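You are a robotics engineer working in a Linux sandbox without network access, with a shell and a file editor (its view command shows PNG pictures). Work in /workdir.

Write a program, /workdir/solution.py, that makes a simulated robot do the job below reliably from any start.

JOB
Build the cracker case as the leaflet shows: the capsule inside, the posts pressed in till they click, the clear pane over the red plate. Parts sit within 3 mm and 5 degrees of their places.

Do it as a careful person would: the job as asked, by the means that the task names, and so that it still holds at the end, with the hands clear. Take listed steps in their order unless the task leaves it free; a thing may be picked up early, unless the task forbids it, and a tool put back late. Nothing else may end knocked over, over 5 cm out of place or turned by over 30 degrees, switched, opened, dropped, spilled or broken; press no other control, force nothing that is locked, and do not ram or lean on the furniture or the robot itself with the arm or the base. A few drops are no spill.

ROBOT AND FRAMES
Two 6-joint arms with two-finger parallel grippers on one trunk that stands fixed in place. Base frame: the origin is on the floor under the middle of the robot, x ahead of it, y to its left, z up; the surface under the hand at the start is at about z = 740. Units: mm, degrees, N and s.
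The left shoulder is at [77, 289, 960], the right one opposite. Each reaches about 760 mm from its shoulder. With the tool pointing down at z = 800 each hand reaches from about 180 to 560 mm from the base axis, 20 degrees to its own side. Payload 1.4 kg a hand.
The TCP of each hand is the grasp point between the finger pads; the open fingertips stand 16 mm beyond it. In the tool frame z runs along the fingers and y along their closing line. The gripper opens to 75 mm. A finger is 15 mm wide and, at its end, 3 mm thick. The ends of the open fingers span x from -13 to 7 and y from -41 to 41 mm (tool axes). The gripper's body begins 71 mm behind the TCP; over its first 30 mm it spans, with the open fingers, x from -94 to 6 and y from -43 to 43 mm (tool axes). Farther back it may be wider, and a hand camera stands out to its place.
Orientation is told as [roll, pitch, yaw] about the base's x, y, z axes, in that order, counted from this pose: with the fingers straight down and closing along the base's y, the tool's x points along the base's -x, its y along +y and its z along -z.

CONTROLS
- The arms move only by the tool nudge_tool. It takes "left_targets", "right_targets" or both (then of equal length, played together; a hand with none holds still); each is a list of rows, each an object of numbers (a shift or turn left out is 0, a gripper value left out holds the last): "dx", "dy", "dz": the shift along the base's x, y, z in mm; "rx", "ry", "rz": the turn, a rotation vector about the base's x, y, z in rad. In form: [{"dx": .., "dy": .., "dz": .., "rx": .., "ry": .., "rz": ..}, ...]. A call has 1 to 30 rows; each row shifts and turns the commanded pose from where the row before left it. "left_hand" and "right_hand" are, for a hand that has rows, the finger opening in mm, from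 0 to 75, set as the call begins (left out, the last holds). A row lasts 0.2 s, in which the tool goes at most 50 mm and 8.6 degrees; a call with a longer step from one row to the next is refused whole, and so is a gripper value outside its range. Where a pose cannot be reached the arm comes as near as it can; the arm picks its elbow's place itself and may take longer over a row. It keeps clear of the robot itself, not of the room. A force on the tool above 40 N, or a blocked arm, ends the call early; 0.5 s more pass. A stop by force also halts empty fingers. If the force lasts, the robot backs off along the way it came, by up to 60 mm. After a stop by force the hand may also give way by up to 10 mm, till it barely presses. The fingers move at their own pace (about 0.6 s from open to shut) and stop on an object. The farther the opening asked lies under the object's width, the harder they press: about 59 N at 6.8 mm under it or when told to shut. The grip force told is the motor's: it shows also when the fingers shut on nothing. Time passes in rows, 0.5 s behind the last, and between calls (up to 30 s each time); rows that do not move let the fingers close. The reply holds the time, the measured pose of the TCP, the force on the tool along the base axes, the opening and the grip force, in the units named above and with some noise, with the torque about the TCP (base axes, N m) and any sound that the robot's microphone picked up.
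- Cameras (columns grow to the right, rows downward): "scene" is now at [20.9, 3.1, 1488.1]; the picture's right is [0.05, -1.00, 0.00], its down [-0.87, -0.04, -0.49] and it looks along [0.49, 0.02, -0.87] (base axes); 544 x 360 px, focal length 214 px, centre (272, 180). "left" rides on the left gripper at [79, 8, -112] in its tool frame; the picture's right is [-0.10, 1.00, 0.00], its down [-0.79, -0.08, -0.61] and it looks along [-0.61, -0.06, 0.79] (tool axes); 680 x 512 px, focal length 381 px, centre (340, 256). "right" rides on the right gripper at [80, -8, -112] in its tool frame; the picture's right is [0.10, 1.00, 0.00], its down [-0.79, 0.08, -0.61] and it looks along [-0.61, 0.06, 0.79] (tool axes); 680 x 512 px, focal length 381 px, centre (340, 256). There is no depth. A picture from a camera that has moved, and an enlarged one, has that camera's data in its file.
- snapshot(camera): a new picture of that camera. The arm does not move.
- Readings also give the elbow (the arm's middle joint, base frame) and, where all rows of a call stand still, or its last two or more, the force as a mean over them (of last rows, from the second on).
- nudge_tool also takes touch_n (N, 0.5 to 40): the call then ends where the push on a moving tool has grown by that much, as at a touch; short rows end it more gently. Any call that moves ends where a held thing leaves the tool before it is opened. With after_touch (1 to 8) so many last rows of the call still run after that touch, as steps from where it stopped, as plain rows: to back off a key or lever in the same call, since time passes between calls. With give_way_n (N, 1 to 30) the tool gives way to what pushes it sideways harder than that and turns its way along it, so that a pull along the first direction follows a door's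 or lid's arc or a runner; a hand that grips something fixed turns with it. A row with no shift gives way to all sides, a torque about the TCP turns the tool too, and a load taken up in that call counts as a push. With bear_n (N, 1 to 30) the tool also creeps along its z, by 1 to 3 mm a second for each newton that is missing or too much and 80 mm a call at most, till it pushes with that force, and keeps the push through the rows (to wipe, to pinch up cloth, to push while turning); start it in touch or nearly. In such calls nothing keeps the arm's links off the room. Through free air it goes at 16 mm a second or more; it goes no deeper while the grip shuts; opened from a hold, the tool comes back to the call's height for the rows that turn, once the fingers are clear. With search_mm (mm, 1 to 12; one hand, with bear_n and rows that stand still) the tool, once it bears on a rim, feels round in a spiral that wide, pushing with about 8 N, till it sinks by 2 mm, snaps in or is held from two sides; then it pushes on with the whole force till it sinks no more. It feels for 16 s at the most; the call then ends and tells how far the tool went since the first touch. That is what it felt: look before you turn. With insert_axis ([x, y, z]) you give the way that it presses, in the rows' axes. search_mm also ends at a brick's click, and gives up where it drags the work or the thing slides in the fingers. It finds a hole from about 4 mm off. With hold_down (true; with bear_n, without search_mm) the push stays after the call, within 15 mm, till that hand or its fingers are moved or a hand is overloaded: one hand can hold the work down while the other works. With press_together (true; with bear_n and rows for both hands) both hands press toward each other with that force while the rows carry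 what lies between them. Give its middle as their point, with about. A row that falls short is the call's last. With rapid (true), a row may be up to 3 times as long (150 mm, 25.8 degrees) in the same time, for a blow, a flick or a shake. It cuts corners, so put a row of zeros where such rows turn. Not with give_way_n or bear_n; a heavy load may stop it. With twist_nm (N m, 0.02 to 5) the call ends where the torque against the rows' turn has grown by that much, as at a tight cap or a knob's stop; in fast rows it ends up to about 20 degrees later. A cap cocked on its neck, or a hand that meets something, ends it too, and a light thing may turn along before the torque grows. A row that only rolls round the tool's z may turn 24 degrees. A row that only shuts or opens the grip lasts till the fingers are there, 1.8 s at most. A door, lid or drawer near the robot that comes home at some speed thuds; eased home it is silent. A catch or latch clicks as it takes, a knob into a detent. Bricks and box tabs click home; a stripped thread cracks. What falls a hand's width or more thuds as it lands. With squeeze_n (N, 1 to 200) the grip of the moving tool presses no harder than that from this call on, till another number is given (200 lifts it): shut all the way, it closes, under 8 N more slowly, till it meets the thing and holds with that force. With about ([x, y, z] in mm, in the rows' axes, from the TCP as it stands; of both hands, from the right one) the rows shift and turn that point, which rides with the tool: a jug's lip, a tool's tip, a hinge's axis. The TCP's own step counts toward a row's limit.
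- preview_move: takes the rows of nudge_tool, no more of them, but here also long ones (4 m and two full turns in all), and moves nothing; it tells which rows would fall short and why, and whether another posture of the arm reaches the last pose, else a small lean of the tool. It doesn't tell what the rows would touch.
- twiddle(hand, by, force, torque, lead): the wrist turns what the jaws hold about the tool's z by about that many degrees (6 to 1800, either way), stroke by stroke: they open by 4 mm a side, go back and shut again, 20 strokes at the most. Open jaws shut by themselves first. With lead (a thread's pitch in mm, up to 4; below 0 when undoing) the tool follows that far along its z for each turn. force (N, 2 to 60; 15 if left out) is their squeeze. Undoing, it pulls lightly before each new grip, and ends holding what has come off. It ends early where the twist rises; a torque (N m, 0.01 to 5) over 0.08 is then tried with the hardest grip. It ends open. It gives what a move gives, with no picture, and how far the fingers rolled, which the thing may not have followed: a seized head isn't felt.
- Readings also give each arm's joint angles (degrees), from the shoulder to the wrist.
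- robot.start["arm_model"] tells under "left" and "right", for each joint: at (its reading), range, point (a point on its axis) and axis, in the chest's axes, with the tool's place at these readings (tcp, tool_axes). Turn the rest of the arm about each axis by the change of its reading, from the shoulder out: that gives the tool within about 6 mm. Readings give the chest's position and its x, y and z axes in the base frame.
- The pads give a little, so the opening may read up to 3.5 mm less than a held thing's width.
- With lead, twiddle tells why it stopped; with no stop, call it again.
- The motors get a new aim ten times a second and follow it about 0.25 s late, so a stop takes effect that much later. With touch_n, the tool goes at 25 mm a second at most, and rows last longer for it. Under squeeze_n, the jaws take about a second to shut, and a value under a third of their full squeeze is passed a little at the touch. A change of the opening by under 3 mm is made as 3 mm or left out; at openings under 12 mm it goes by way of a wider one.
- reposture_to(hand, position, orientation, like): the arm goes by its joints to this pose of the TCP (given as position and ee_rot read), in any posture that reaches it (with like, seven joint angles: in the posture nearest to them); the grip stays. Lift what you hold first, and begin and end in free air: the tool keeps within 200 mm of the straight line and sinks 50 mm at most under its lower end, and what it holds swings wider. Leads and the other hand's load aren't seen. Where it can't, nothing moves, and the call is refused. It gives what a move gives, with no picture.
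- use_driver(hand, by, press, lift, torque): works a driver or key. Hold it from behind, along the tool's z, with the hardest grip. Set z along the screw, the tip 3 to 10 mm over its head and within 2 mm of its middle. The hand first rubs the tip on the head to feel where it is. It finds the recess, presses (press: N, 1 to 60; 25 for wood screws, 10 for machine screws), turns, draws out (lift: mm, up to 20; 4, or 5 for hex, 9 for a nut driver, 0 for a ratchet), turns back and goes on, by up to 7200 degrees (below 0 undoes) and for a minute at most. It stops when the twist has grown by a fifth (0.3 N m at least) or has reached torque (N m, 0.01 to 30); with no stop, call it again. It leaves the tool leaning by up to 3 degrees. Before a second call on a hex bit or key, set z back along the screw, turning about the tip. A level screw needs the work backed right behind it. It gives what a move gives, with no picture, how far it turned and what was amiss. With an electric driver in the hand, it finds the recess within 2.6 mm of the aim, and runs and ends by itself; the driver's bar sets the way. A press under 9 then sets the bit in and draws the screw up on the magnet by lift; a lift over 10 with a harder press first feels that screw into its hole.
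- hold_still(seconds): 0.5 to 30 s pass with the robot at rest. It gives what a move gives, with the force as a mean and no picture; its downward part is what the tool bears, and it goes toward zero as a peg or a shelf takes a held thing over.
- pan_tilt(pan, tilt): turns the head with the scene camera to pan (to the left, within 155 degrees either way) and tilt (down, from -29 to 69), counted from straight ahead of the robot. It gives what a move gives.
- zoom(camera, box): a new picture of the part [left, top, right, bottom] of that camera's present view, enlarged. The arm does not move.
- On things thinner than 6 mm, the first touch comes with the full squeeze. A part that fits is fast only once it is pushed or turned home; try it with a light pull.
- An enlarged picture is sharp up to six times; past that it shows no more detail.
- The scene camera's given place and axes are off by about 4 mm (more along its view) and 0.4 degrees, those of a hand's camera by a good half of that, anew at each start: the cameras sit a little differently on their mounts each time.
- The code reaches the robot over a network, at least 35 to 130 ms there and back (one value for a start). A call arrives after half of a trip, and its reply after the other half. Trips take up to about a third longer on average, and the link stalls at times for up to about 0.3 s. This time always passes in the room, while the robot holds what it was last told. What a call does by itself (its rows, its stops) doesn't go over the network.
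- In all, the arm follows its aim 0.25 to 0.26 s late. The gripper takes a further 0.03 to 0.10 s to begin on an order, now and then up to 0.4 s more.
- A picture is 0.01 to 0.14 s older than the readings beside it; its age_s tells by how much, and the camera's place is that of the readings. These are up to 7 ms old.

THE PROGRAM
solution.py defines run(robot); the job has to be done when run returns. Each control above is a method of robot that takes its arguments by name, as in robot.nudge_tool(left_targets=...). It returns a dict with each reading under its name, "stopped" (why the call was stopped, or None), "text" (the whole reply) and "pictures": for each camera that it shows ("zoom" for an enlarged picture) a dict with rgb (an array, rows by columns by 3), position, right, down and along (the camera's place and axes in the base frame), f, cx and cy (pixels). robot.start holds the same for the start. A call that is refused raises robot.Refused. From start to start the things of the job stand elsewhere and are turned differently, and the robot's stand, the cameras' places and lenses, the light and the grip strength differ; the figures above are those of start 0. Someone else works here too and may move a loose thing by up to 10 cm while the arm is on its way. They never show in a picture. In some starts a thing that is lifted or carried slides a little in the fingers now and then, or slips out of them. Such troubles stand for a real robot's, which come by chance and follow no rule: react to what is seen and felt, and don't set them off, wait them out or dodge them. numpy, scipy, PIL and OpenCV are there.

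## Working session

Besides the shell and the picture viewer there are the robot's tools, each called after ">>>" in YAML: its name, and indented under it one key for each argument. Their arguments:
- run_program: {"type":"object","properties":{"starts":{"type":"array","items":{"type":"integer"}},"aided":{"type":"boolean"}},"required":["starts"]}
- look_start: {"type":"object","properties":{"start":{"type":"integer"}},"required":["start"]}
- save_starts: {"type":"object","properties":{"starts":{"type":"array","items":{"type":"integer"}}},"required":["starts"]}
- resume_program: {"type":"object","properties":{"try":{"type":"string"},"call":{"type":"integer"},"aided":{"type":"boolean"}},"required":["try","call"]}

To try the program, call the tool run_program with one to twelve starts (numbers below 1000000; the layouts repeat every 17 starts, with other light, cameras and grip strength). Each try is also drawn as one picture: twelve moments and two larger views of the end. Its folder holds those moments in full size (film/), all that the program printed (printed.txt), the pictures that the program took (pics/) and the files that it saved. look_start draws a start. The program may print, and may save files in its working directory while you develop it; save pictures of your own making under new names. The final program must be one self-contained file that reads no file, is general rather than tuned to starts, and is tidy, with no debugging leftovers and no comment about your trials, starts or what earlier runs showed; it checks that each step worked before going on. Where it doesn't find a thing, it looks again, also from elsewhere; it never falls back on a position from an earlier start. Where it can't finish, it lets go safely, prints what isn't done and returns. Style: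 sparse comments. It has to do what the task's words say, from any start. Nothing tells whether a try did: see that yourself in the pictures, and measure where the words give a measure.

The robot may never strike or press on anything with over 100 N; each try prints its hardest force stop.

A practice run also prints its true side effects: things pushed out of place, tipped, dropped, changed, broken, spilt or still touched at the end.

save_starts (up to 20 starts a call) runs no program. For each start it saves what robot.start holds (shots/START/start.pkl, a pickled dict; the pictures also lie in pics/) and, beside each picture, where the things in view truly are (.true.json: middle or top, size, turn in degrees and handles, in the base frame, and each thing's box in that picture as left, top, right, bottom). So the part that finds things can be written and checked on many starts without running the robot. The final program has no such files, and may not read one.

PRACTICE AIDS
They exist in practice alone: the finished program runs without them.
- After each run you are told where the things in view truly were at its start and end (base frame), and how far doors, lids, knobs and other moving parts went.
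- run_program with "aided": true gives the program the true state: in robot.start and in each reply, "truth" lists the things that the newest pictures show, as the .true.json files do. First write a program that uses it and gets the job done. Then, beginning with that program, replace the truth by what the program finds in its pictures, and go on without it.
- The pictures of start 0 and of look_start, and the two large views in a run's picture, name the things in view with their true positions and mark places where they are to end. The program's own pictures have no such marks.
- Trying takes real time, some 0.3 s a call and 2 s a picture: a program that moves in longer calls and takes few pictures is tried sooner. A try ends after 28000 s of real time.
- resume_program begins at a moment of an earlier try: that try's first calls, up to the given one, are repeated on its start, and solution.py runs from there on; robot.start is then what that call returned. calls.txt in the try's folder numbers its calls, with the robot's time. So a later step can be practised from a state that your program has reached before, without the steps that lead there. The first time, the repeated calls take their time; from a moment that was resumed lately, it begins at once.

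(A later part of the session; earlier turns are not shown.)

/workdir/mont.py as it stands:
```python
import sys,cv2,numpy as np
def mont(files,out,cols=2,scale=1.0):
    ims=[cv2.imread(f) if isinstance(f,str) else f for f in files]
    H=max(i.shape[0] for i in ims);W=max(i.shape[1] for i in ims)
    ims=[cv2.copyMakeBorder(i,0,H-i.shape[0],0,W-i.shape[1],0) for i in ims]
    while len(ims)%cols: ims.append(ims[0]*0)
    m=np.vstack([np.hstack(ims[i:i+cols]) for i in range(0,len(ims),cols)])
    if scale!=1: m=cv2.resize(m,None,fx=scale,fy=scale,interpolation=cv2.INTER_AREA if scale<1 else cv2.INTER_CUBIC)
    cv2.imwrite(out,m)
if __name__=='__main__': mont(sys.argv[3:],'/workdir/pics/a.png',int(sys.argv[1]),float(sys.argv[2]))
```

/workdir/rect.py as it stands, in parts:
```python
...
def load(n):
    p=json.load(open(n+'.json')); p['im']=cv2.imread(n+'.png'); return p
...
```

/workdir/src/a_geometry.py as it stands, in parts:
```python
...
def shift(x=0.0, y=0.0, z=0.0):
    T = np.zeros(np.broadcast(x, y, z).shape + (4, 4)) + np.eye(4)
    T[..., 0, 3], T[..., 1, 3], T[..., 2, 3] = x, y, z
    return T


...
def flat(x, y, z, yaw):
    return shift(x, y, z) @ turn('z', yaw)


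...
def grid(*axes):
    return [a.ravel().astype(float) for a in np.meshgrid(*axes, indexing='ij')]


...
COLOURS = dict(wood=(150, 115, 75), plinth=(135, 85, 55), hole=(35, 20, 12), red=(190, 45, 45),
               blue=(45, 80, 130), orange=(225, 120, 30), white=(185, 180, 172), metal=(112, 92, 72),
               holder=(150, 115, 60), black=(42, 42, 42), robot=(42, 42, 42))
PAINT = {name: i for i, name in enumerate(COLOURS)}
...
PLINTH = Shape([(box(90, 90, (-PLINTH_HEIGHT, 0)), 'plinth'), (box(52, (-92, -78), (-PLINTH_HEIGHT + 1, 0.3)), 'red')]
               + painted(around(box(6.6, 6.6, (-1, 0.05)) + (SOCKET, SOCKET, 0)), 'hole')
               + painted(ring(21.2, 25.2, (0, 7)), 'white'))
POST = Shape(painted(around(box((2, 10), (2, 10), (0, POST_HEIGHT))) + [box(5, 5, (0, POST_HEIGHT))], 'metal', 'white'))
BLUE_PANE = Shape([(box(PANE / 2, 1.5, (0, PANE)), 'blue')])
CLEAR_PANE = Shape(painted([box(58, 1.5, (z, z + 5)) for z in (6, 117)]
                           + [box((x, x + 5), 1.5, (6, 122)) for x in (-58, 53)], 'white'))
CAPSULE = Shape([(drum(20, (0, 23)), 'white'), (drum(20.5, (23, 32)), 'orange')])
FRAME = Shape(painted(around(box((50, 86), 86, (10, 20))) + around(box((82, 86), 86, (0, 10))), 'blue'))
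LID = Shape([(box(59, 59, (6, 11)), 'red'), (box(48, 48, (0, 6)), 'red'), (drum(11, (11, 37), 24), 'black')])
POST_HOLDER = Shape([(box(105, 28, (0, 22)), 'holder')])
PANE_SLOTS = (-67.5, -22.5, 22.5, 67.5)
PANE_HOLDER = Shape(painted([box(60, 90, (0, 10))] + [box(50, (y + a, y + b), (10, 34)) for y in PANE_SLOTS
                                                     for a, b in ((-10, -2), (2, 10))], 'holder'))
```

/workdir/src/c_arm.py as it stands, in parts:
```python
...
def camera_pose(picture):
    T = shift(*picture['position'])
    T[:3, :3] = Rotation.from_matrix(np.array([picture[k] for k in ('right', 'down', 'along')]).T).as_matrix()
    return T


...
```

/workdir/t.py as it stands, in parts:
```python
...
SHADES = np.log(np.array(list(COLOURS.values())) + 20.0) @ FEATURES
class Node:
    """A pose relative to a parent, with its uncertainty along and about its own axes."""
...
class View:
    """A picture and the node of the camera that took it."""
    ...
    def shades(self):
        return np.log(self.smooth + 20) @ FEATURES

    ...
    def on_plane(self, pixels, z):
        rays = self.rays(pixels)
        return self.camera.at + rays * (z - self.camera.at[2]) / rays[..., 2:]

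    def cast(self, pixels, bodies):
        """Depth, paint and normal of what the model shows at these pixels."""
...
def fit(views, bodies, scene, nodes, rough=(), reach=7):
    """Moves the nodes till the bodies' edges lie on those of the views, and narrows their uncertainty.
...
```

>>> run_program:
  starts: [17,19,20,21,27,33]

```text
start 17: the program ran to its end; ended at 13 s after 7 calls; force stops 0; side effects: none; picture: runs/010_start17/film.png
truly, at the start (base frame, mm): case plinth middle [524.0, -29.0, 755.0], turned 154.0 degrees; blue pane middle [576.0, -266.0, 814.0], turned -85.0 degrees; blue pane middle [441.0, -277.0, 814.0], turned -85.0 degrees; blue pane middle [531.0, -270.0, 814.0], turned -85.0 degrees; clear pane middle [486.0, -273.0, 814.0], turned -85.0 degrees; drying capsule middle [311.0, -65.0, 756.0], turned 99.0 degrees; top frame middle [399.0, 218.0, 750.0], turned 164.0 degrees; case lid middle [654.0, 306.0, 758.0], turned -67.0 degrees; slotted post middle [353.0, -143.0, 820.0], turned -98.0 degrees; slotted post middle [346.0, -195.0, 820.0], turned -98.0 degrees; slotted post middle [339.0, -246.0, 820.0], turned -98.0 degrees; slotted post middle [331.0, -298.0, 820.0], turned -98.0 degrees; white cracker box left lid wing middle [335.0, -517.0, 741.0], turned to 0.0 degrees (shut 90.0, open 0.0); white cracker box left back ear middle [325.0, -621.0, 741.0], turned to 0.0 degrees (shut 90.0, open 0.0); white cracker box lid middle [445.0, -520.0, 741.0], turned to 0.0 degrees (shut 90.0, open 0.0); white cracker box lid flap middle [445.0, -424.0, 741.0], turned to 0.0 degrees (shut 90.0, open 0.0)
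truly, at the end (base frame, mm): case plinth middle [524.0, -29.0, 755.0], turned 154.0 degrees; blue pane middle [576.0, -266.0, 814.0], turned -85.0 degrees; blue pane middle [441.0, -277.0, 814.0], turned -85.0 degrees; blue pane middle [531.0, -270.0, 814.0], turned -85.0 degrees; clear pane middle [486.0, -273.0, 814.0], turned -85.0 degrees; drying capsule middle [311.0, -65.0, 756.0], turned 99.0 degrees; top frame middle [399.0, 218.0, 750.0], turned 164.0 degrees; case lid middle [654.0, 306.0, 758.0], turned -67.0 degrees; slotted post middle [353.0, -143.0, 820.0], turned -98.0 degrees; slotted post middle [346.0, -195.0, 820.0], turned -98.0 degrees; slotted post middle [339.0, -246.0, 820.0], turned -98.0 degrees; slotted post middle [331.0, -298.0, 820.0], turned -98.0 degrees; white cracker box left lid wing middle [335.0, -517.0, 741.0], turned to 0.0 degrees (shut 90.0, open 0.0); white cracker box left back ear middle [325.0, -621.0, 741.0], turned to 0.0 degrees (shut 90.0, open 0.0); white cracker box left side middle [324.0, -727.0, 741.0], turned to 0.0 degrees (shut 90.0, open 0.0); white cracker box lid middle [445.0, -520.0, 741.0], turned to 0.0 degrees (shut 90.0, open 0.0)
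truly, parts that move: white cracker box left lid wing turns from 90 (shut) to 0 (open) degrees: 0 at the start, 0 to 0 on the way, 0 at the end; white cracker box left back ear turns from 90 (shut) to 0 (open) degrees: 0 at the start, 0 to 0 on the way, 0 at the end; white cracker box lid turns from 90 (shut) to 0 (open) degrees: 0 at the start, 0 to 0 on the way, 0 at the end; white cracker box lid flap turns from 90 (shut) to 0 (open) degrees: 0 at the start, 0 to 0 on the way, 0 at the end; white cracker box left side turns from 90 (shut) to 0 (open) degrees: 0 at the start, 0 to 0 on the way, 0 at the end

start 19: the program ran to its end; ended at 13 s after 7 calls; force stops 0; side effects: none; picture: runs/010_start19/film.png
truly, at the start (base frame, mm): case plinth middle [429.0, 35.0, 755.0], turned 7.0 degrees; blue pane middle [614.0, -299.0, 814.0], turned -100.0 degrees; blue pane middle [481.0, -275.0, 814.0], turned -100.0 degrees; blue pane middle [570.0, -291.0, 814.0], turned -100.0 degrees; clear pane middle [525.0, -283.0, 814.0], turned -100.0 degrees; drying capsule middle [521.0, -110.0, 756.0], turned -163.0 degrees; top frame middle [421.0, 277.0, 750.0], turned -85.0 degrees; case lid middle [691.0, 322.0, 758.0], turned -161.0 degrees; slotted post middle [373.0, -112.0, 820.0], turned -93.0 degrees; slotted post middle [370.0, -164.0, 820.0], turned -93.0 degrees; slotted post middle [367.0, -216.0, 820.0], turned -93.0 degrees; slotted post middle [364.0, -268.0, 820.0], turned -93.0 degrees; white cracker box left lid wing middle [385.0, -517.0, 741.0], turned to 0.0 degrees (shut 90.0, open 0.0); white cracker box left back ear middle [375.0, -621.0, 741.0], turned to 0.0 degrees (shut 90.0, open 0.0); white cracker box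 lid flap middle [495.0, -424.0, 741.0], turned to 0.0 degrees (shut 90.0, open 0.0); white cracker box lid middle [495.0, -520.0, 741.0], turned to 0.0 degrees (shut 90.0, open 0.0)
truly, at the end (base frame, mm): case plinth middle [429.0, 35.0, 755.0], turned 7.0 degrees; blue pane middle [614.0, -299.0, 814.0], turned -100.0 degrees; blue pane middle [481.0, -275.0, 814.0], turned -100.0 degrees; blue pane middle [570.0, -291.0, 814.0], turned -100.0 degrees; clear pane middle [525.0, -283.0, 814.0], turned -100.0 degrees; drying capsule middle [521.0, -110.0, 756.0], turned -163.0 degrees; top frame middle [421.0, 277.0, 750.0], turned -85.0 degrees; case lid middle [691.0, 322.0, 758.0], turned -161.0 degrees; slotted post middle [373.0, -112.0, 820.0], turned -93.0 degrees; slotted post middle [370.0, -164.0, 820.0], turned -93.0 degrees; slotted post middle [367.0, -216.0, 820.0], turned -93.0 degrees; slotted post middle [364.0, -268.0, 820.0], turned -93.0 degrees; white cracker box left lid wing middle [385.0, -517.0, 741.0], turned to 0.0 degrees (shut 90.0, open 0.0); white cracker box left back ear middle [375.0, -621.0, 741.0], turned to 0.0 degrees (shut 90.0, open 0.0); white cracker box left side middle [374.0, -727.0, 741.0], turned to 0.0 degrees (shut 90.0, open 0.0); white cracker box lid middle [495.0, -520.0, 741.0], turned to 0.0 degrees (shut 90.0, open 0.0)
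truly, parts that move: white cracker box left lid wing turns from 90 (shut) to 0 (open) degrees: 0 at the start, 0 to 0 on the way, 0 at the end; white cracker box left back ear turns from 90 (shut) to 0 (open) degrees: 0 at the start, 0 to 0 on the way, 0 at the end; white cracker box lid flap turns from 90 (shut) to 0 (open) degrees: 0 at the start, 0 to 0 on the way, 0 at the end; white cracker box lid turns from 90 (shut) to 0 (open) degrees: 0 at the start, 0 to 0 on the way, 0 at the end; white cracker box left side turns from 90 (shut) to 0 (open) degrees: 0 at the start, 0 to 0 on the way, 0 at the end

start 20: the program ran to its end; ended at 15 s after 7 calls; force stops 0; side effects: none; picture: runs/010_start20/film.png
truly, at the start (base frame, mm): case plinth middle [534.0, -98.0, 755.0], turned 1.0 degrees; blue pane middle [620.0, -331.0, 814.0], turned -113.0 degrees; blue pane middle [495.0, -279.0, 814.0], turned -113.0 degrees; blue pane middle [578.0, -313.0, 814.0], turned -113.0 degrees; clear pane middle [537.0, -296.0, 814.0], turned -113.0 degrees; drying capsule middle [346.0, -70.0, 756.0], turned 81.0 degrees; top frame middle [367.0, 135.0, 750.0], turned 174.0 degrees; case lid middle [653.0, 238.0, 758.0], turned 48.0 degrees; slotted post middle [321.0, -158.0, 820.0], turned -76.0 degrees; slotted post middle [334.0, -209.0, 820.0], turned -76.0 degrees; slotted post middle [346.0, -259.0, 820.0], turned -76.0 degrees; slotted post middle [359.0, -310.0, 820.0], turned -76.0 degrees; post holder middle [340.0, -234.0, 751.0], turned -76.0 degrees; pane holder middle [558.0, -305.0, 757.0], turned -113.0 degrees; white cracker box lid flap middle [445.0, -474.0, 741.0], turned to 0.0 degrees (shut 90.0, open 0.0); white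 cracker box left lid wing middle [335.0, -567.0, 741.0], turned to 0.0 degrees (shut 90.0, open 0.0)
truly, at the end (base frame, mm): case plinth middle [534.0, -98.0, 755.0], turned 1.0 degrees; blue pane middle [620.0, -331.0, 814.0], turned -113.0 degrees; blue pane middle [495.0, -279.0, 814.0], turned -113.0 degrees; blue pane middle [578.0, -313.0, 814.0], turned -113.0 degrees; clear pane middle [537.0, -296.0, 814.0], turned -113.0 degrees; drying capsule middle [346.0, -70.0, 756.0], turned 81.0 degrees; top frame middle [367.0, 135.0, 750.0], turned 174.0 degrees; case lid middle [653.0, 238.0, 758.0], turned 48.0 degrees; slotted post middle [321.0, -158.0, 820.0], turned -76.0 degrees; slotted post middle [334.0, -209.0, 820.0], turned -76.0 degrees; slotted post middle [346.0, -259.0, 820.0], turned -76.0 degrees; slotted post middle [359.0, -310.0, 820.0], turned -76.0 degrees; white cracker box left lid wing middle [335.0, -567.0, 741.0], turned to 0.0 degrees (shut 90.0, open 0.0); white cracker box left back ear middle [325.0, -671.0, 741.0], turned to 0.0 degrees (shut 90.0, open 0.0); white cracker box lid flap middle [445.0, -474.0, 741.0], turned to 0.0 degrees (shut 90.0, open 0.0); white cracker box lid middle [445.0, -570.0, 741.0], turned to 0.0 degrees (shut 90.0, open 0.0)
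truly, parts that move: white cracker box lid flap turns from 90 (shut) to 0 (open) degrees: 0 at the start, 0 to 0 on the way, 0 at the end; white cracker box left lid wing turns from 90 (shut) to 0 (open) degrees: 0 at the start, 0 to 0 on the way, 0 at the end; white cracker box lid turns from 90 (shut) to 0 (open) degrees: 0 at the start, 0 to 0 on the way, 0 at the end; white cracker box left back ear turns from 90 (shut) to 0 (open) degrees: 0 at the start, 0 to 0 on the way, 0 at the end

start 21: the program ran to its end; ended at 16 s after 7 calls; force stops 0; side effects: none; picture: runs/010_start21/film.png
truly, at the start (base frame, mm): case plinth middle [446.0, -100.0, 755.0], turned -98.0 degrees; blue pane middle [598.0, -308.0, 814.0], turned -78.0 degrees; blue pane middle [466.0, -336.0, 814.0], turned -78.0 degrees; blue pane middle [554.0, -317.0, 814.0], turned -78.0 degrees; clear pane middle [510.0, -327.0, 814.0], turned -78.0 degrees; drying capsule middle [640.0, -56.0, 756.0], turned -75.0 degrees; top frame middle [419.0, 123.0, 750.0], turned -93.0 degrees; case lid middle [621.0, 181.0, 758.0], turned -177.0 degrees; slotted post middle [304.0, -247.0, 820.0], turned -90.0 degrees; slotted post middle [304.0, -299.0, 820.0], turned -90.0 degrees; slotted post middle [304.0, -351.0, 820.0], turned -90.0 degrees; slotted post middle [304.0, -403.0, 820.0], turned -90.0 degrees; post holder middle [304.0, -325.0, 751.0], turned -90.0 degrees; pane holder middle [532.0, -322.0, 757.0], turned -78.0 degrees; white cracker box lid flap middle [445.0, -524.0, 741.0], turned to 0.0 degrees (shut 90.0, open 0.0)
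truly, at the end (base frame, mm): case plinth middle [446.0, -100.0, 755.0], turned -98.0 degrees; blue pane middle [598.0, -308.0, 814.0], turned -78.0 degrees; blue pane middle [466.0, -336.0, 814.0], turned -78.0 degrees; blue pane middle [554.0, -317.0, 814.0], turned -78.0 degrees; clear pane middle [510.0, -327.0, 814.0], turned -78.0 degrees; drying capsule middle [640.0, -56.0, 756.0], turned -75.0 degrees; top frame middle [419.0, 123.0, 750.0], turned -93.0 degrees; case lid middle [621.0, 181.0, 758.0], turned -177.0 degrees; slotted post middle [304.0, -247.0, 820.0], turned -90.0 degrees; slotted post middle [304.0, -299.0, 820.0], turned -90.0 degrees; slotted post middle [304.0, -351.0, 820.0], turned -90.0 degrees; slotted post middle [304.0, -403.0, 820.0], turned -90.0 degrees; white cracker box left lid wing middle [335.0, -617.0, 741.0], turned to 0.0 degrees (shut 90.0, open 0.0); post holder middle [304.0, -325.0, 751.0], turned -90.0 degrees; white cracker box left back ear middle [325.0, -721.0, 741.0], turned to 0.0 degrees (shut 90.0, open 0.0); white cracker box lid flap middle [445.0, -524.0, 741.0], turned to 0.0 degrees (shut 90.0, open 0.0)
truly, parts that move: white cracker box lid flap turns from 90 (shut) to 0 (open) degrees: 0 at the start, 0 to 0 on the way, 0 at the end; white cracker box left lid wing turns from 90 (shut) to 0 (open) degrees: 0 at the start, 0 to 0 on the way, 0 at the end; white cracker box lid turns from 90 (shut) to 0 (open) degrees: 0 at the start, 0 to 0 on the way, 0 at the end; white cracker box left back ear turns from 90 (shut) to 0 (open) degrees: 0 at the start, 0 to 0 on the way, 0 at the end

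start 27: the program ran to its end; ended at 14 s after 7 calls; force stops 0; side effects: none; picture: runs/010_start27/film.png
truly, at the start (base frame, mm): case plinth middle [548.0, -128.0, 755.0], turned -6.0 degrees; blue pane middle [622.0, -342.0, 814.0], turned -64.0 degrees; blue pane middle [501.0, -402.0, 814.0], turned -64.0 degrees; blue pane middle [582.0, -362.0, 814.0], turned -64.0 degrees; clear pane middle [542.0, -382.0, 814.0], turned -64.0 degrees; drying capsule middle [378.0, -81.0, 756.0], turned -67.0 degrees; top frame middle [435.0, 172.0, 750.0], turned -168.0 degrees; case lid middle [630.0, 95.0, 758.0], turned 156.0 degrees; slotted post middle [373.0, -261.0, 820.0], turned -88.0 degrees; slotted post middle [375.0, -313.0, 820.0], turned -88.0 degrees; slotted post middle [377.0, -365.0, 820.0], turned -88.0 degrees; slotted post middle [379.0, -417.0, 820.0], turned -88.0 degrees; white cracker box left lid wing middle [385.0, -617.0, 741.0], turned to 0.0 degrees (shut 90.0, open 0.0); post holder middle [376.0, -339.0, 751.0], turned -88.0 degrees; white cracker box left back ear middle [375.0, -721.0, 741.0], turned to 0.0 degrees (shut 90.0, open 0.0); white cracker box lid flap middle [495.0, -524.0, 741.0], turned to 0.0 degrees (shut 90.0, open 0.0)
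truly, at the end (base frame, mm): case plinth middle [548.0, -128.0, 755.0], turned -6.0 degrees; blue pane middle [622.0, -342.0, 814.0], turned -64.0 degrees; blue pane middle [501.0, -402.0, 814.0], turned -64.0 degrees; blue pane middle [582.0, -362.0, 814.0], turned -64.0 degrees; clear pane middle [542.0, -382.0, 814.0], turned -64.0 degrees; drying capsule middle [378.0, -81.0, 756.0], turned -67.0 degrees; top frame middle [435.0, 172.0, 750.0], turned -168.0 degrees; case lid middle [630.0, 95.0, 758.0], turned 156.0 degrees; slotted post middle [373.0, -261.0, 820.0], turned -88.0 degrees; slotted post middle [375.0, -313.0, 820.0], turned -88.0 degrees; slotted post middle [377.0, -365.0, 820.0], turned -88.0 degrees; slotted post middle [379.0, -417.0, 820.0], turned -88.0 degrees; white cracker box left lid wing middle [385.0, -617.0, 741.0], turned to 0.0 degrees (shut 90.0, open 0.0); post holder middle [376.0, -339.0, 751.0], turned -88.0 degrees; white cracker box left back ear middle [375.0, -721.0, 741.0], turned to 0.0 degrees (shut 90.0, open 0.0); white cracker box lid flap middle [495.0, -524.0, 741.0], turned to 0.0 degrees (shut 90.0, open 0.0)
truly, parts that move: white cracker box left lid wing turns from 90 (shut) to 0 (open) degrees: 0 at the start, 0 to 0 on the way, 0 at the end; white cracker box left back ear turns from 90 (shut) to 0 (open) degrees: 0 at the start, 0 to 0 on the way, 0 at the end; white cracker box lid flap turns from 90 (shut) to 0 (open) degrees: 0 at the start, 0 to 0 on the way, 0 at the end

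start 33: the program ran to its end; ended at 13 s after 7 calls; force stops 0; side effects: none; picture: runs/010_start33/film.png
truly, at the start (base frame, mm): case plinth middle [452.0, 83.0, 755.0], turned 103.0 degrees; blue pane middle [535.0, -123.0, 814.0], turned -85.0 degrees; blue pane middle [400.0, -134.0, 814.0], turned -85.0 degrees; blue pane middle [490.0, -127.0, 814.0], turned -85.0 degrees; clear pane middle [445.0, -130.0, 814.0], turned -85.0 degrees; drying capsule middle [280.0, 135.0, 756.0], turned -161.0 degrees; top frame middle [321.0, 319.0, 750.0], turned -97.0 degrees; case lid middle [504.0, 379.0, 758.0], turned -175.0 degrees; slotted post middle [295.0, -86.0, 820.0], turned -104.0 degrees; slotted post middle [282.0, -136.0, 820.0], turned -104.0 degrees; slotted post middle [270.0, -187.0, 820.0], turned -104.0 degrees; slotted post middle [257.0, -237.0, 820.0], turned -104.0 degrees; white cracker box left lid wing middle [285.0, -417.0, 741.0], turned to 0.0 degrees (shut 90.0, open 0.0); white cracker box left back ear middle [275.0, -521.0, 741.0], turned to 0.0 degrees (shut 90.0, open 0.0); white cracker box lid middle [395.0, -420.0, 741.0], turned to 0.0 degrees (shut 90.0, open 0.0); white cracker box back wall middle [395.0, -521.0, 741.0], turned to -0.0 degrees (shut 90.0, open 0.0)
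truly, at the end (base frame, mm): case plinth middle [452.0, 83.0, 755.0], turned 103.0 degrees; blue pane middle [535.0, -123.0, 814.0], turned -85.0 degrees; blue pane middle [400.0, -134.0, 814.0], turned -85.0 degrees; blue pane middle [490.0, -127.0, 814.0], turned -85.0 degrees; clear pane middle [445.0, -130.0, 814.0], turned -85.0 degrees; drying capsule middle [280.0, 135.0, 756.0], turned -161.0 degrees; top frame middle [321.0, 319.0, 750.0], turned -97.0 degrees; case lid middle [504.0, 379.0, 758.0], turned -175.0 degrees; slotted post middle [295.0, -86.0, 820.0], turned -104.0 degrees; slotted post middle [282.0, -136.0, 820.0], turned -104.0 degrees; slotted post middle [270.0, -187.0, 820.0], turned -104.0 degrees; slotted post middle [257.0, -237.0, 820.0], turned -104.0 degrees; white cracker box left back ear middle [275.0, -521.0, 741.0], turned to 0.0 degrees (shut 90.0, open 0.0); white cracker box left lid wing middle [285.0, -417.0, 741.0], turned to 0.0 degrees (shut 90.0, open 0.0); white cracker box left side middle [275.0, -627.0, 741.0], turned to 0.0 degrees (shut 90.0, open 0.0); white cracker box back wall middle [395.0, -521.0, 741.0], turned to -0.0 degrees (shut 90.0, open 0.0)
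truly, parts that move: white cracker box left lid wing turns from 90 (shut) to 0 (open) degrees: 0 at the start, 0 to 0 on the way, 0 at the end; white cracker box left back ear turns from 90 (shut) to 0 (open) degrees: 0 at the start, 0 to 0 on the way, 0 at the end; white cracker box lid turns from 90 (shut) to 0 (open) degrees: 0 at the start, 0 to 0 on the way, 0 at the end; white cracker box back wall turns from 90 (shut) to 0 (open) degrees: -0 at the start, -0 to -0 on the way, -0 at the end; white cracker box left side turns from 90 (shut) to 0 (open) degrees: 0 at the start, 0 to 0 on the way, 0 at the end
```

```bash
cd /workdir && python3 - <<'E'
import pickle,numpy as np
from mont import mont
ims=[]
for n in (17,27,33):
    P=pickle.load(open(f'runs/010_start{n}/survey.pkl','rb')); ims+=[p['rgb'][:,:,::-1].copy() for p in P]; print([(p['f'],p['position']) for p in P])
mont(ims,'pics/a.png',3)
E
```

```text
[(280.3, array([2.5700e+01, 1.0000e-01, 1.4933e+03])), (593.3, array([2.5700e+01, 1.0000e-01, 1.4933e+03])), (551.4, array([2.5700e+01, 1.0000e-01, 1.4933e+03]))]
[(282.1, array([ 2.5800e+01, -1.0000e-01,  1.4934e+03])), (590.5, array([ 2.5800e+01, -1.0000e-01,  1.4934e+03])), (552.0, array([ 2.5800e+01, -1.0000e-01,  1.4934e+03]))]
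[(208.4, array([ 2.5600e+01, -2.0000e-01,  1.4932e+03])), (590.3, array([ 2.5600e+01, -2.0000e-01,  1.4932e+03])), (552.9, array([ 2.5600e+01, -2.0000e-01,  1.4932e+03]))]
```

View /workdir/pics/a.png

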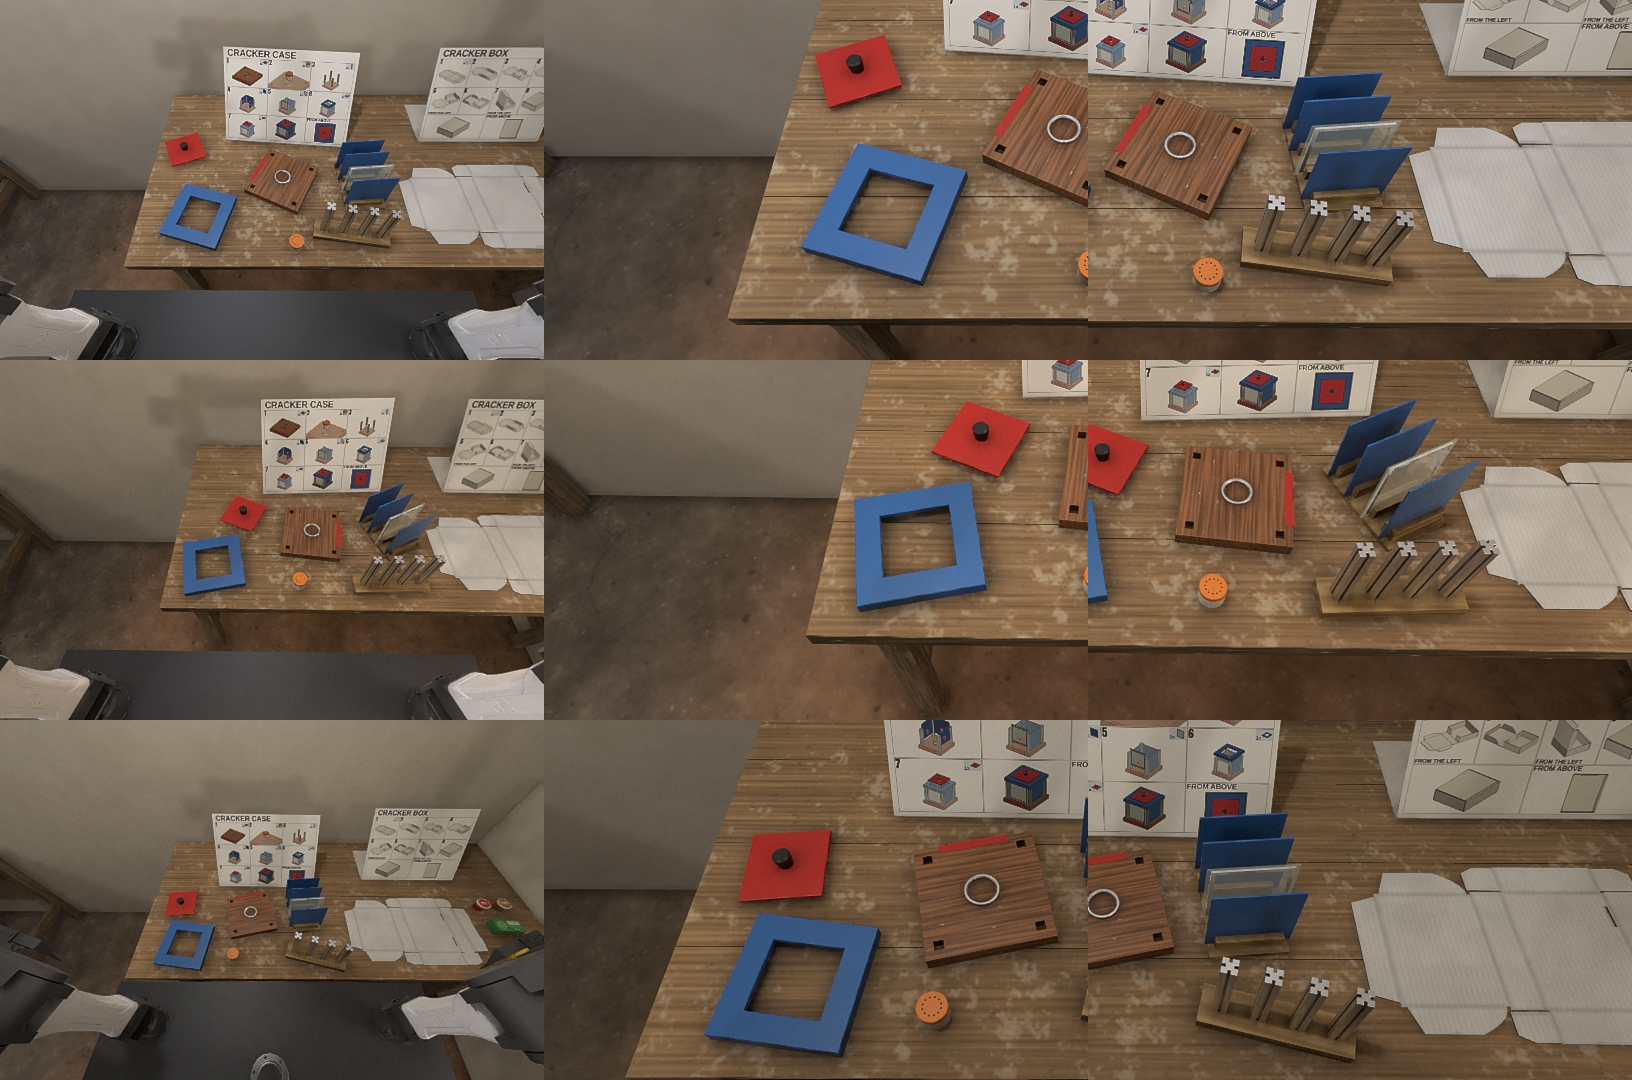

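```bash
cd /workdir && ls runs/010_start33/film; python3 -c "
import cv2
im=cv2.imread('runs/010_start33/film.png'); print(im.shape); H=im.shape[0]; cv2.imwrite('pics/a.png',im[int(H*0.58):])"
```

```text
00_0s.png
01_0s.png
02_7s.png
03_7s.png
04_7s.png
05_13s.png
06_13s.png
07_13s.png
08_13s.png
09_13s.png
10_13s.png
11_13s.png
(1000, 1280, 3)
```

View /workdir/pics/a.png

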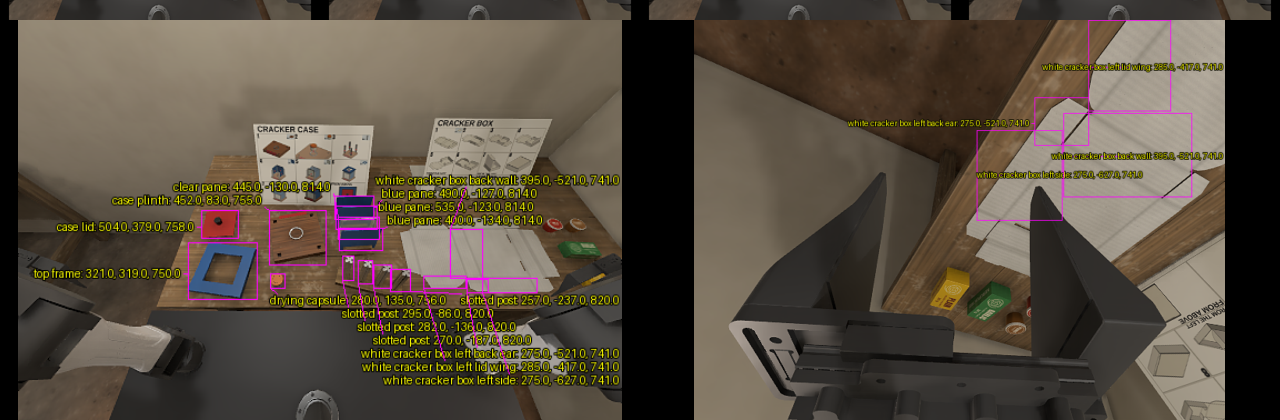

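```bash
cd /workdir && cat > truth.py <<'E'
import json,glob,numpy as np
def layout(n):
    out={}
    for f in glob.glob(f'/workdir/shots/{n%17}/pics/*.true.json'):
        t=json.load(open(f)); t=t if isinstance(t,list) else t.get('things',t)
        for o in t:
            m=o.get('middle') or o.get('top')
            if m is None: continue
            out.setdefault(o['name'],{})[tuple(round(v/10) for v in m)]=(m,o.get('turn_deg',o.get('turn')))
    return {k:sorted(v.values()) for k,v in out.items()}
E
head -c 500 shots/0/pics/000_scene.true.json; python3 -c "
from truth import *
for n in range(17):
    L=layout(n); print(n,{k[:9]:len(v) for k,v in L.items() if 'white' not in k})
print(layout(3))" | cut -c1-700
```

```text
{"time_s": 0.0, "things": [{"name": "case plinth", "centre": [524.0, -29.0, 755.0], "size": [180.0, 182.0, 31.0], "yaw": 154.0, "tilt": 0, "foot_top_z": [740.0, 771.0], "box": [259, 140, 315, 191]}, {"name": "blue pane", "centre": [576.0, -266.0, 814.0], "size": [128.0, 3.0, 128.0], "yaw": -85.0, "tilt": 0, "foot_top_z": [750.0, 878.0], "box": [327, 135, 368, 157]}, {"name": "blue pane", "centre": [441.0, -277.0, 814.0], "size": [128.0, 3.0, 128.0], "yaw": -85.0, "tilt": 0, "foot_top_z": [750.0,0 {}
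1 {}
2 {}
3 {}
4 {}
5 {}
6 {}
7 {}
8 {}
9 {}
10 {}
11 {}
12 {}
13 {}
14 {}
15 {}
16 {}
{}
```

```bash
cd /workdir && cat > truth.py <<'E'
import json,glob,numpy as np
def raw(n):
    out={}
    for f in glob.glob(f'/workdir/shots/{n%17}/pics/*.true.json'):
        for o in json.load(open(f))['things']:
            if 'white' not in o['name']: out.setdefault(o['name'],{})[tuple(o['centre'])]=(o['centre'],o.get('yaw'),o['size'])
    return {k:sorted(v.values()) for k,v in out.items()}
KNOWN={}
def layout(n):
    """x, y, yaw of each base thing"""
    L=raw(n); o={}
    for k,s in (('case plinth','plinth'),('top frame','frame'),('case lid','lid'),('drying capsule','capsule')):
        if k in L: c,y,_=L[k][0]; o[s]=[c[0],c[1],y]
    if 'plinth' in o:
        a=np.radians(o['plinth'][2]); o['plinth'][0]-=np.sin(a); o['plinth'][1]+=np.cos(a)
    if 'post holder' in L: c,y,_=L['post holder'][0]; o['post holder']=[c[0],c[1],y]
    elif len(L.get('slotted post',[]))==4: p=L['slotted post']; o['post holder']=[*np.mean([c[0] for c in p],0)[:2],p[0][1]]
    if 'clear pane' in L:
        c,y,_=L['clear pane'][0]; a=np.radians(y); o['pane holder']=[c[0]-22.5*np.sin(a),c[1]+22.5*np.cos(a),y]
    return o
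E
python3 -c "
from truth import *
for n in range(17):
    L=layout(n); print(n,{k[:6]:[round(x) for x in v] for k,v in L.items()})
print({k:v[0] for k,v in raw(3).items()})"
```

```text
0 {'plinth': [524, -30, 154], 'frame': [399, 218, 164], 'lid': [654, 306, -67], 'capsul': [311, -65, 99], 'post h': [342, -220, -98], 'pane h': [508, -271, -85]}
1 {'plinth': [479, 72, 123], 'frame': [340, 306, -92], 'lid': [548, 325, 79], 'capsul': [267, -49, 70], 'post h': [274, -199, -96], 'pane h': [448, -181, -96]}
2 {'plinth': [429, 36, 7], 'frame': [421, 277, -85], 'lid': [691, 322, -161], 'capsul': [521, -110, -163], 'post h': [368, -190, -93], 'pane h': [547, -287, -100]}
3 {'plinth': [534, -97, 1], 'frame': [367, 135, 174], 'lid': [653, 238, 48], 'capsul': [346, -70, 81], 'post h': [340, -234, -76], 'pane h': [558, -305, -113]}
4 {'plinth': [447, -100, -98], 'frame': [419, 123, -93], 'lid': [621, 181, -177], 'capsul': [640, -56, -75], 'post h': [304, -325, -90], 'pane h': [532, -322, -78]}
5 {'plinth': [459, 32, 29], 'frame': [322, 326, 98], 'lid': [508, 364, -172], 'capsul': [289, 11, 139], 'post h': [326, -222, -78], 'pane h': [494, -197, -107]}
6 {'plinth': [435, 134, 177], 'frame': [382, 351, -97], 'lid': [560, 411, 174], 'capsul': [553, -37, -91], 'post h': [336, -84, -82], 'pane h': [514, -167, -101]}
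7 {'plinth': [455, -104, 99], 'frame': [315, 173, -93], 'lid': [605, 178, -98], 'capsul': [275, -128, 166], 'post h': [281, -340, -103], 'pane h': [446, -296, -86]}
8 {'plinth': [457, -29, 176], 'frame': [387, 202, -89], 'lid': [578, 255, 90], 'capsul': [633, -53, 40], 'post h': [370, -327, -106], 'pane h': [556, -273, -85]}
9 {'plinth': [513, -98, -79], 'frame': [374, 124, -83], 'lid': [654, 166, -96], 'capsul': [576, 52, -23], 'post h': [323, -296, -89], 'pane h': [493, -374, -111]}
10 {'plinth': [548, -127, -6], 'frame': [435, 172, -168], 'lid': [630, 95, 156], 'capsul': [378, -81, -67], 'post h': [376, -339, -88], 'pane h': [562, -372, -64]}
11 {'plinth': [351, 47, -166], 'frame': [388, 282, -93], 'lid': [581, 298, -74], 'capsul': [550, -36, -137], 'post h': [300, -194, -89], 'pane h': [477, -209, -104]}
12 {'plinth': [543, -53, 83], 'frame': [432, 231, -179], 'lid': [722, 264, -88], 'capsul': [365, -122, 170], 'post h': [368, -282, -79], 'pane h': [524, -329, -90]}
13 {'plinth': [450, 88, -85], 'frame': [377, 294, -87], 'lid': [571, 278, 2], 'capsul': [592, 151, 26], 'post h': [396, -135, -81], 'pane h': [558, -142, -99]}
14 {'plinth': [476, -39, -89], 'frame': [398, 204, -82], 'lid': [617, 165, -148], 'capsul': [320, -75, 8], 'post h': [355, -294, -96], 'pane h': [531, -269, -81]}
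15 {'plinth': [478, -37, 64], 'frame': [353, 202, -9], 'lid': [533, 175, -172], 'capsul': [271, 34, 46], 'post h': [274, -274, -98], 'pane h': [460, -259, -106]}
16 {'plinth': [451, 83, 103], 'frame': [321, 319, -97], 'lid': [504, 379, -175], 'capsul': [280, 135, -162], 'post h': [276, -162, -104], 'pane h': [467, -128, -86]}
{'case plinth': ([534.0, -98.0, 755.0], 1.0, [180.0, 182.0, 31.0]), 'blue pane': ([495.0, -279.0, 814.0], -113.0, [128.0, 3.0, 128.0]), 'clear pane': ([537.0, -296.0, 814.0], -113.0, [128.0, 3.0, 128.0]), 'drying capsule': ([346.0, -70.0, 756.0], 81.0, [41.0, 41.0, 32.0]), 'top frame': ([367.0, 135.0, 750.0], 174.0, [172.0, 172.0, 20.0]), 'case lid': ([653.0, 238.0, 758.0], 48.0, [118.0, 118.0, 37.0]), 'slotted post': ([321.0, -158.0, 820.0], -76.0, [20.0, 20.0, 144.0]), 'post holder': ([340.0, -234.0, 751.0], -76.0, [210.0, 56.0, 22.0]), 'pane holder': ([558.0, -305.0, 757.0], -113.0, [120.0, 180.0, 34.0])}
```

```bash
cd /workdir && cat > tb.py <<'E'
import pickle,time,dbg,truth
from mont import mont
np.set_printoptions(precision=2,suppress=True,linewidth=200)
def world(n):
    L=truth.layout(n); S=(2,2,0,0,0,1)
    N=lambda k,z,s:Node(flat(*L[k][:2],z,L[k][2]),S,shape=s,name=k)
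    pl,fr,lid,cap,ph,rk=N('plinth',764,PLINTH),N('frame',740,FRAME),N('lid',740,LID),N('capsule',740,CAPSULE),N('post holder',740,POST_HOLDER),N('pane holder',740,PANE_HOLDER)
    posts=[Node(shift(x,0,22),(.3,.3,.3,.5,.5,1),ph,POST,'post') for x in (-78,-26,26,78)]
    panes=[Node(shift(0,y,10),(1,.5,0,1,0,.5),rk,CLEAR_PANE if i==1 else BLUE_PANE,'pane') for i,y in enumerate(PANE_SLOTS)]
    return [pl,fr,lid,cap,ph,rk]+posts+panes
if __name__=='__main__':
  for n in (17,19,20,21,27,33):
    P=pickle.load(open(f'runs/010_start{n}/survey.pkl','rb')); things=world(n)
    cam=Node(camera_pose(P[1]),(4,.4)); V=[View(p,cam) for p in P[1:]]
    m=fit(V,things,things,[cam]+things,rough=[(V[1],things,cam)])
    F,PA=[],[]
    for v in V:
        u=np.array(grid(range(0,544,2),range(0,360,2))).T; d,pa,nn=v.cast(u,things); w=v.on_plane(u,740)
        ok=np.isfinite(d)|((w[:,0]>310)&(w[:,0]<640)&(w[:,1]>-300)&(w[:,1]<200))
        F.append(v.shades[u[ok,1].astype(int),u[ok,0].astype(int)]); PA.append((pa+20*(np.isfinite(d)&(nn[:,2]<.9)))[ok])
    F,PA=np.vstack(F),np.concatenate(PA); w=np.median(F[PA==0],0)
    print(n,'wood',w,SHADES[0],F[PA==0].std(0))
    print('   ',' '.join('%s%s%s'%(list(COLOURS)[k%20],'_s'*int(k>19),np.median(F[PA==k],0)-w) for k in (1,3,4,24,5,6,27,8,9) if (PA==k).sum()>20))
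  print({k:SHADES[i]-SHADES[0] for k,i in PAINT.items()})
E
cat src/a_geometry.py src/b_vision.py src/c_arm.py tb.py > t.py && python3 t.py
```

```text
17 wood [ 2.41  0.19 -0.24] [ 2.43  0.23 -0.35] [0.07 0.03 0.04]
    plinth[-0.06  0.12 -0.01] red[-0.11  0.81  0.17] blue[ 0.02 -0.52  0.58] blue_s[-0.25 -0.45  0.55] orange[ 0.06  0.27 -0.24] white[ 0.2  -0.15  0.21] metal_s[-0.13 -0.02  0.03] holder[-0.06 -0.   -0.06] black[-0.27 -0.09  0.24]
19 wood [ 2.31  0.18 -0.27] [ 2.43  0.23 -0.35] [0.07 0.03 0.03]
    plinth[-0.01  0.09  0.03] red[-0.1   0.8   0.16] blue[ 0.03 -0.55  0.6 ] blue_s[-0.21 -0.51  0.58] orange[ 0.03  0.32 -0.47] white[ 0.22 -0.16  0.22] metal_s[-0.11 -0.04  0.06] holder[-0.06 -0.01 -0.05] black[-0.26 -0.11  0.22]
20 wood [ 2.4   0.18 -0.26] [ 2.43  0.23 -0.35] [0.07 0.03 0.05]
    plinth[-0.05  0.13 -0.03] red[-0.09  0.81  0.16] blue[ 0.05 -0.49  0.57] blue_s[-0.18 -0.55  0.6 ] orange[ 0.07  0.3  -0.3 ] white[ 0.2  -0.15  0.21] metal_s[-0.09 -0.02  0.03] holder[-0.09  0.01 -0.06] black[-0.26 -0.09  0.22]
21 wood [ 2.33  0.19 -0.26] [ 2.43  0.23 -0.35] [0.08 0.03 0.04]
    plinth[-0.01  0.11 -0.  ] red[-0.07  0.79  0.17] blue[ 0.05 -0.51  0.57] blue_s[-0.22 -0.42  0.53] orange[ 0.05  0.32 -0.5 ] white[ 0.23 -0.16  0.21] metal_s[-0.09 -0.04  0.06] holder[-0.07 -0.01 -0.05] black[-0.22 -0.13  0.23]
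27 wood [ 2.39  0.22 -0.28] [ 2.43  0.23 -0.35] [0.07 0.04 0.04]
    plinth[-0.06  0.12 -0.02] red[-0.1   0.78  0.17] blue[ 0.02 -0.54  0.59] blue_s[-0.23 -0.35  0.5 ] orange[ 0.07  0.29 -0.32] white[ 0.19 -0.15  0.21] metal_s[-0.1  -0.03  0.06] holder[-0.09 -0.   -0.05] black[-0.25 -0.13  0.23]
33 wood [ 2.29  0.2  -0.27] [ 2.43  0.23 -0.35] [0.09 0.06 0.07]
    plinth[-0.02  0.1   0.  ] red[-0.06  0.77  0.16] blue[ 0.04 -0.52  0.58] blue_s[-0.23 -0.44  0.54] orange[ 0.14  0.25 -0.16] white[ 0.26 -0.16  0.21] metal_s[-0.1  -0.03  0.03] holder[-0.03 -0.   -0.05] black[-0.21 -0.14  0.22]
{'wood': array([0., 0., 0.]), 'plinth': array([-0.1 ,  0.16,  0.01]), 'hole': array([-0.57,  0.09,  0.13]), 'red': array([-0.15,  0.94,  0.35]), 'blue': array([-0.13, -0.66,  0.76]), 'orange': array([-0.04,  0.33, -0.68]), 'white': array([ 0.21, -0.21,  0.31]), 'metal': array([-0.08, -0.07,  0.15]), 'holder': array([-0.03,  0.  , -0.17]), 'black': array([-0.37, -0.23,  0.35]), 'robot': array([-0.37, -0.23,  0.35])}
```

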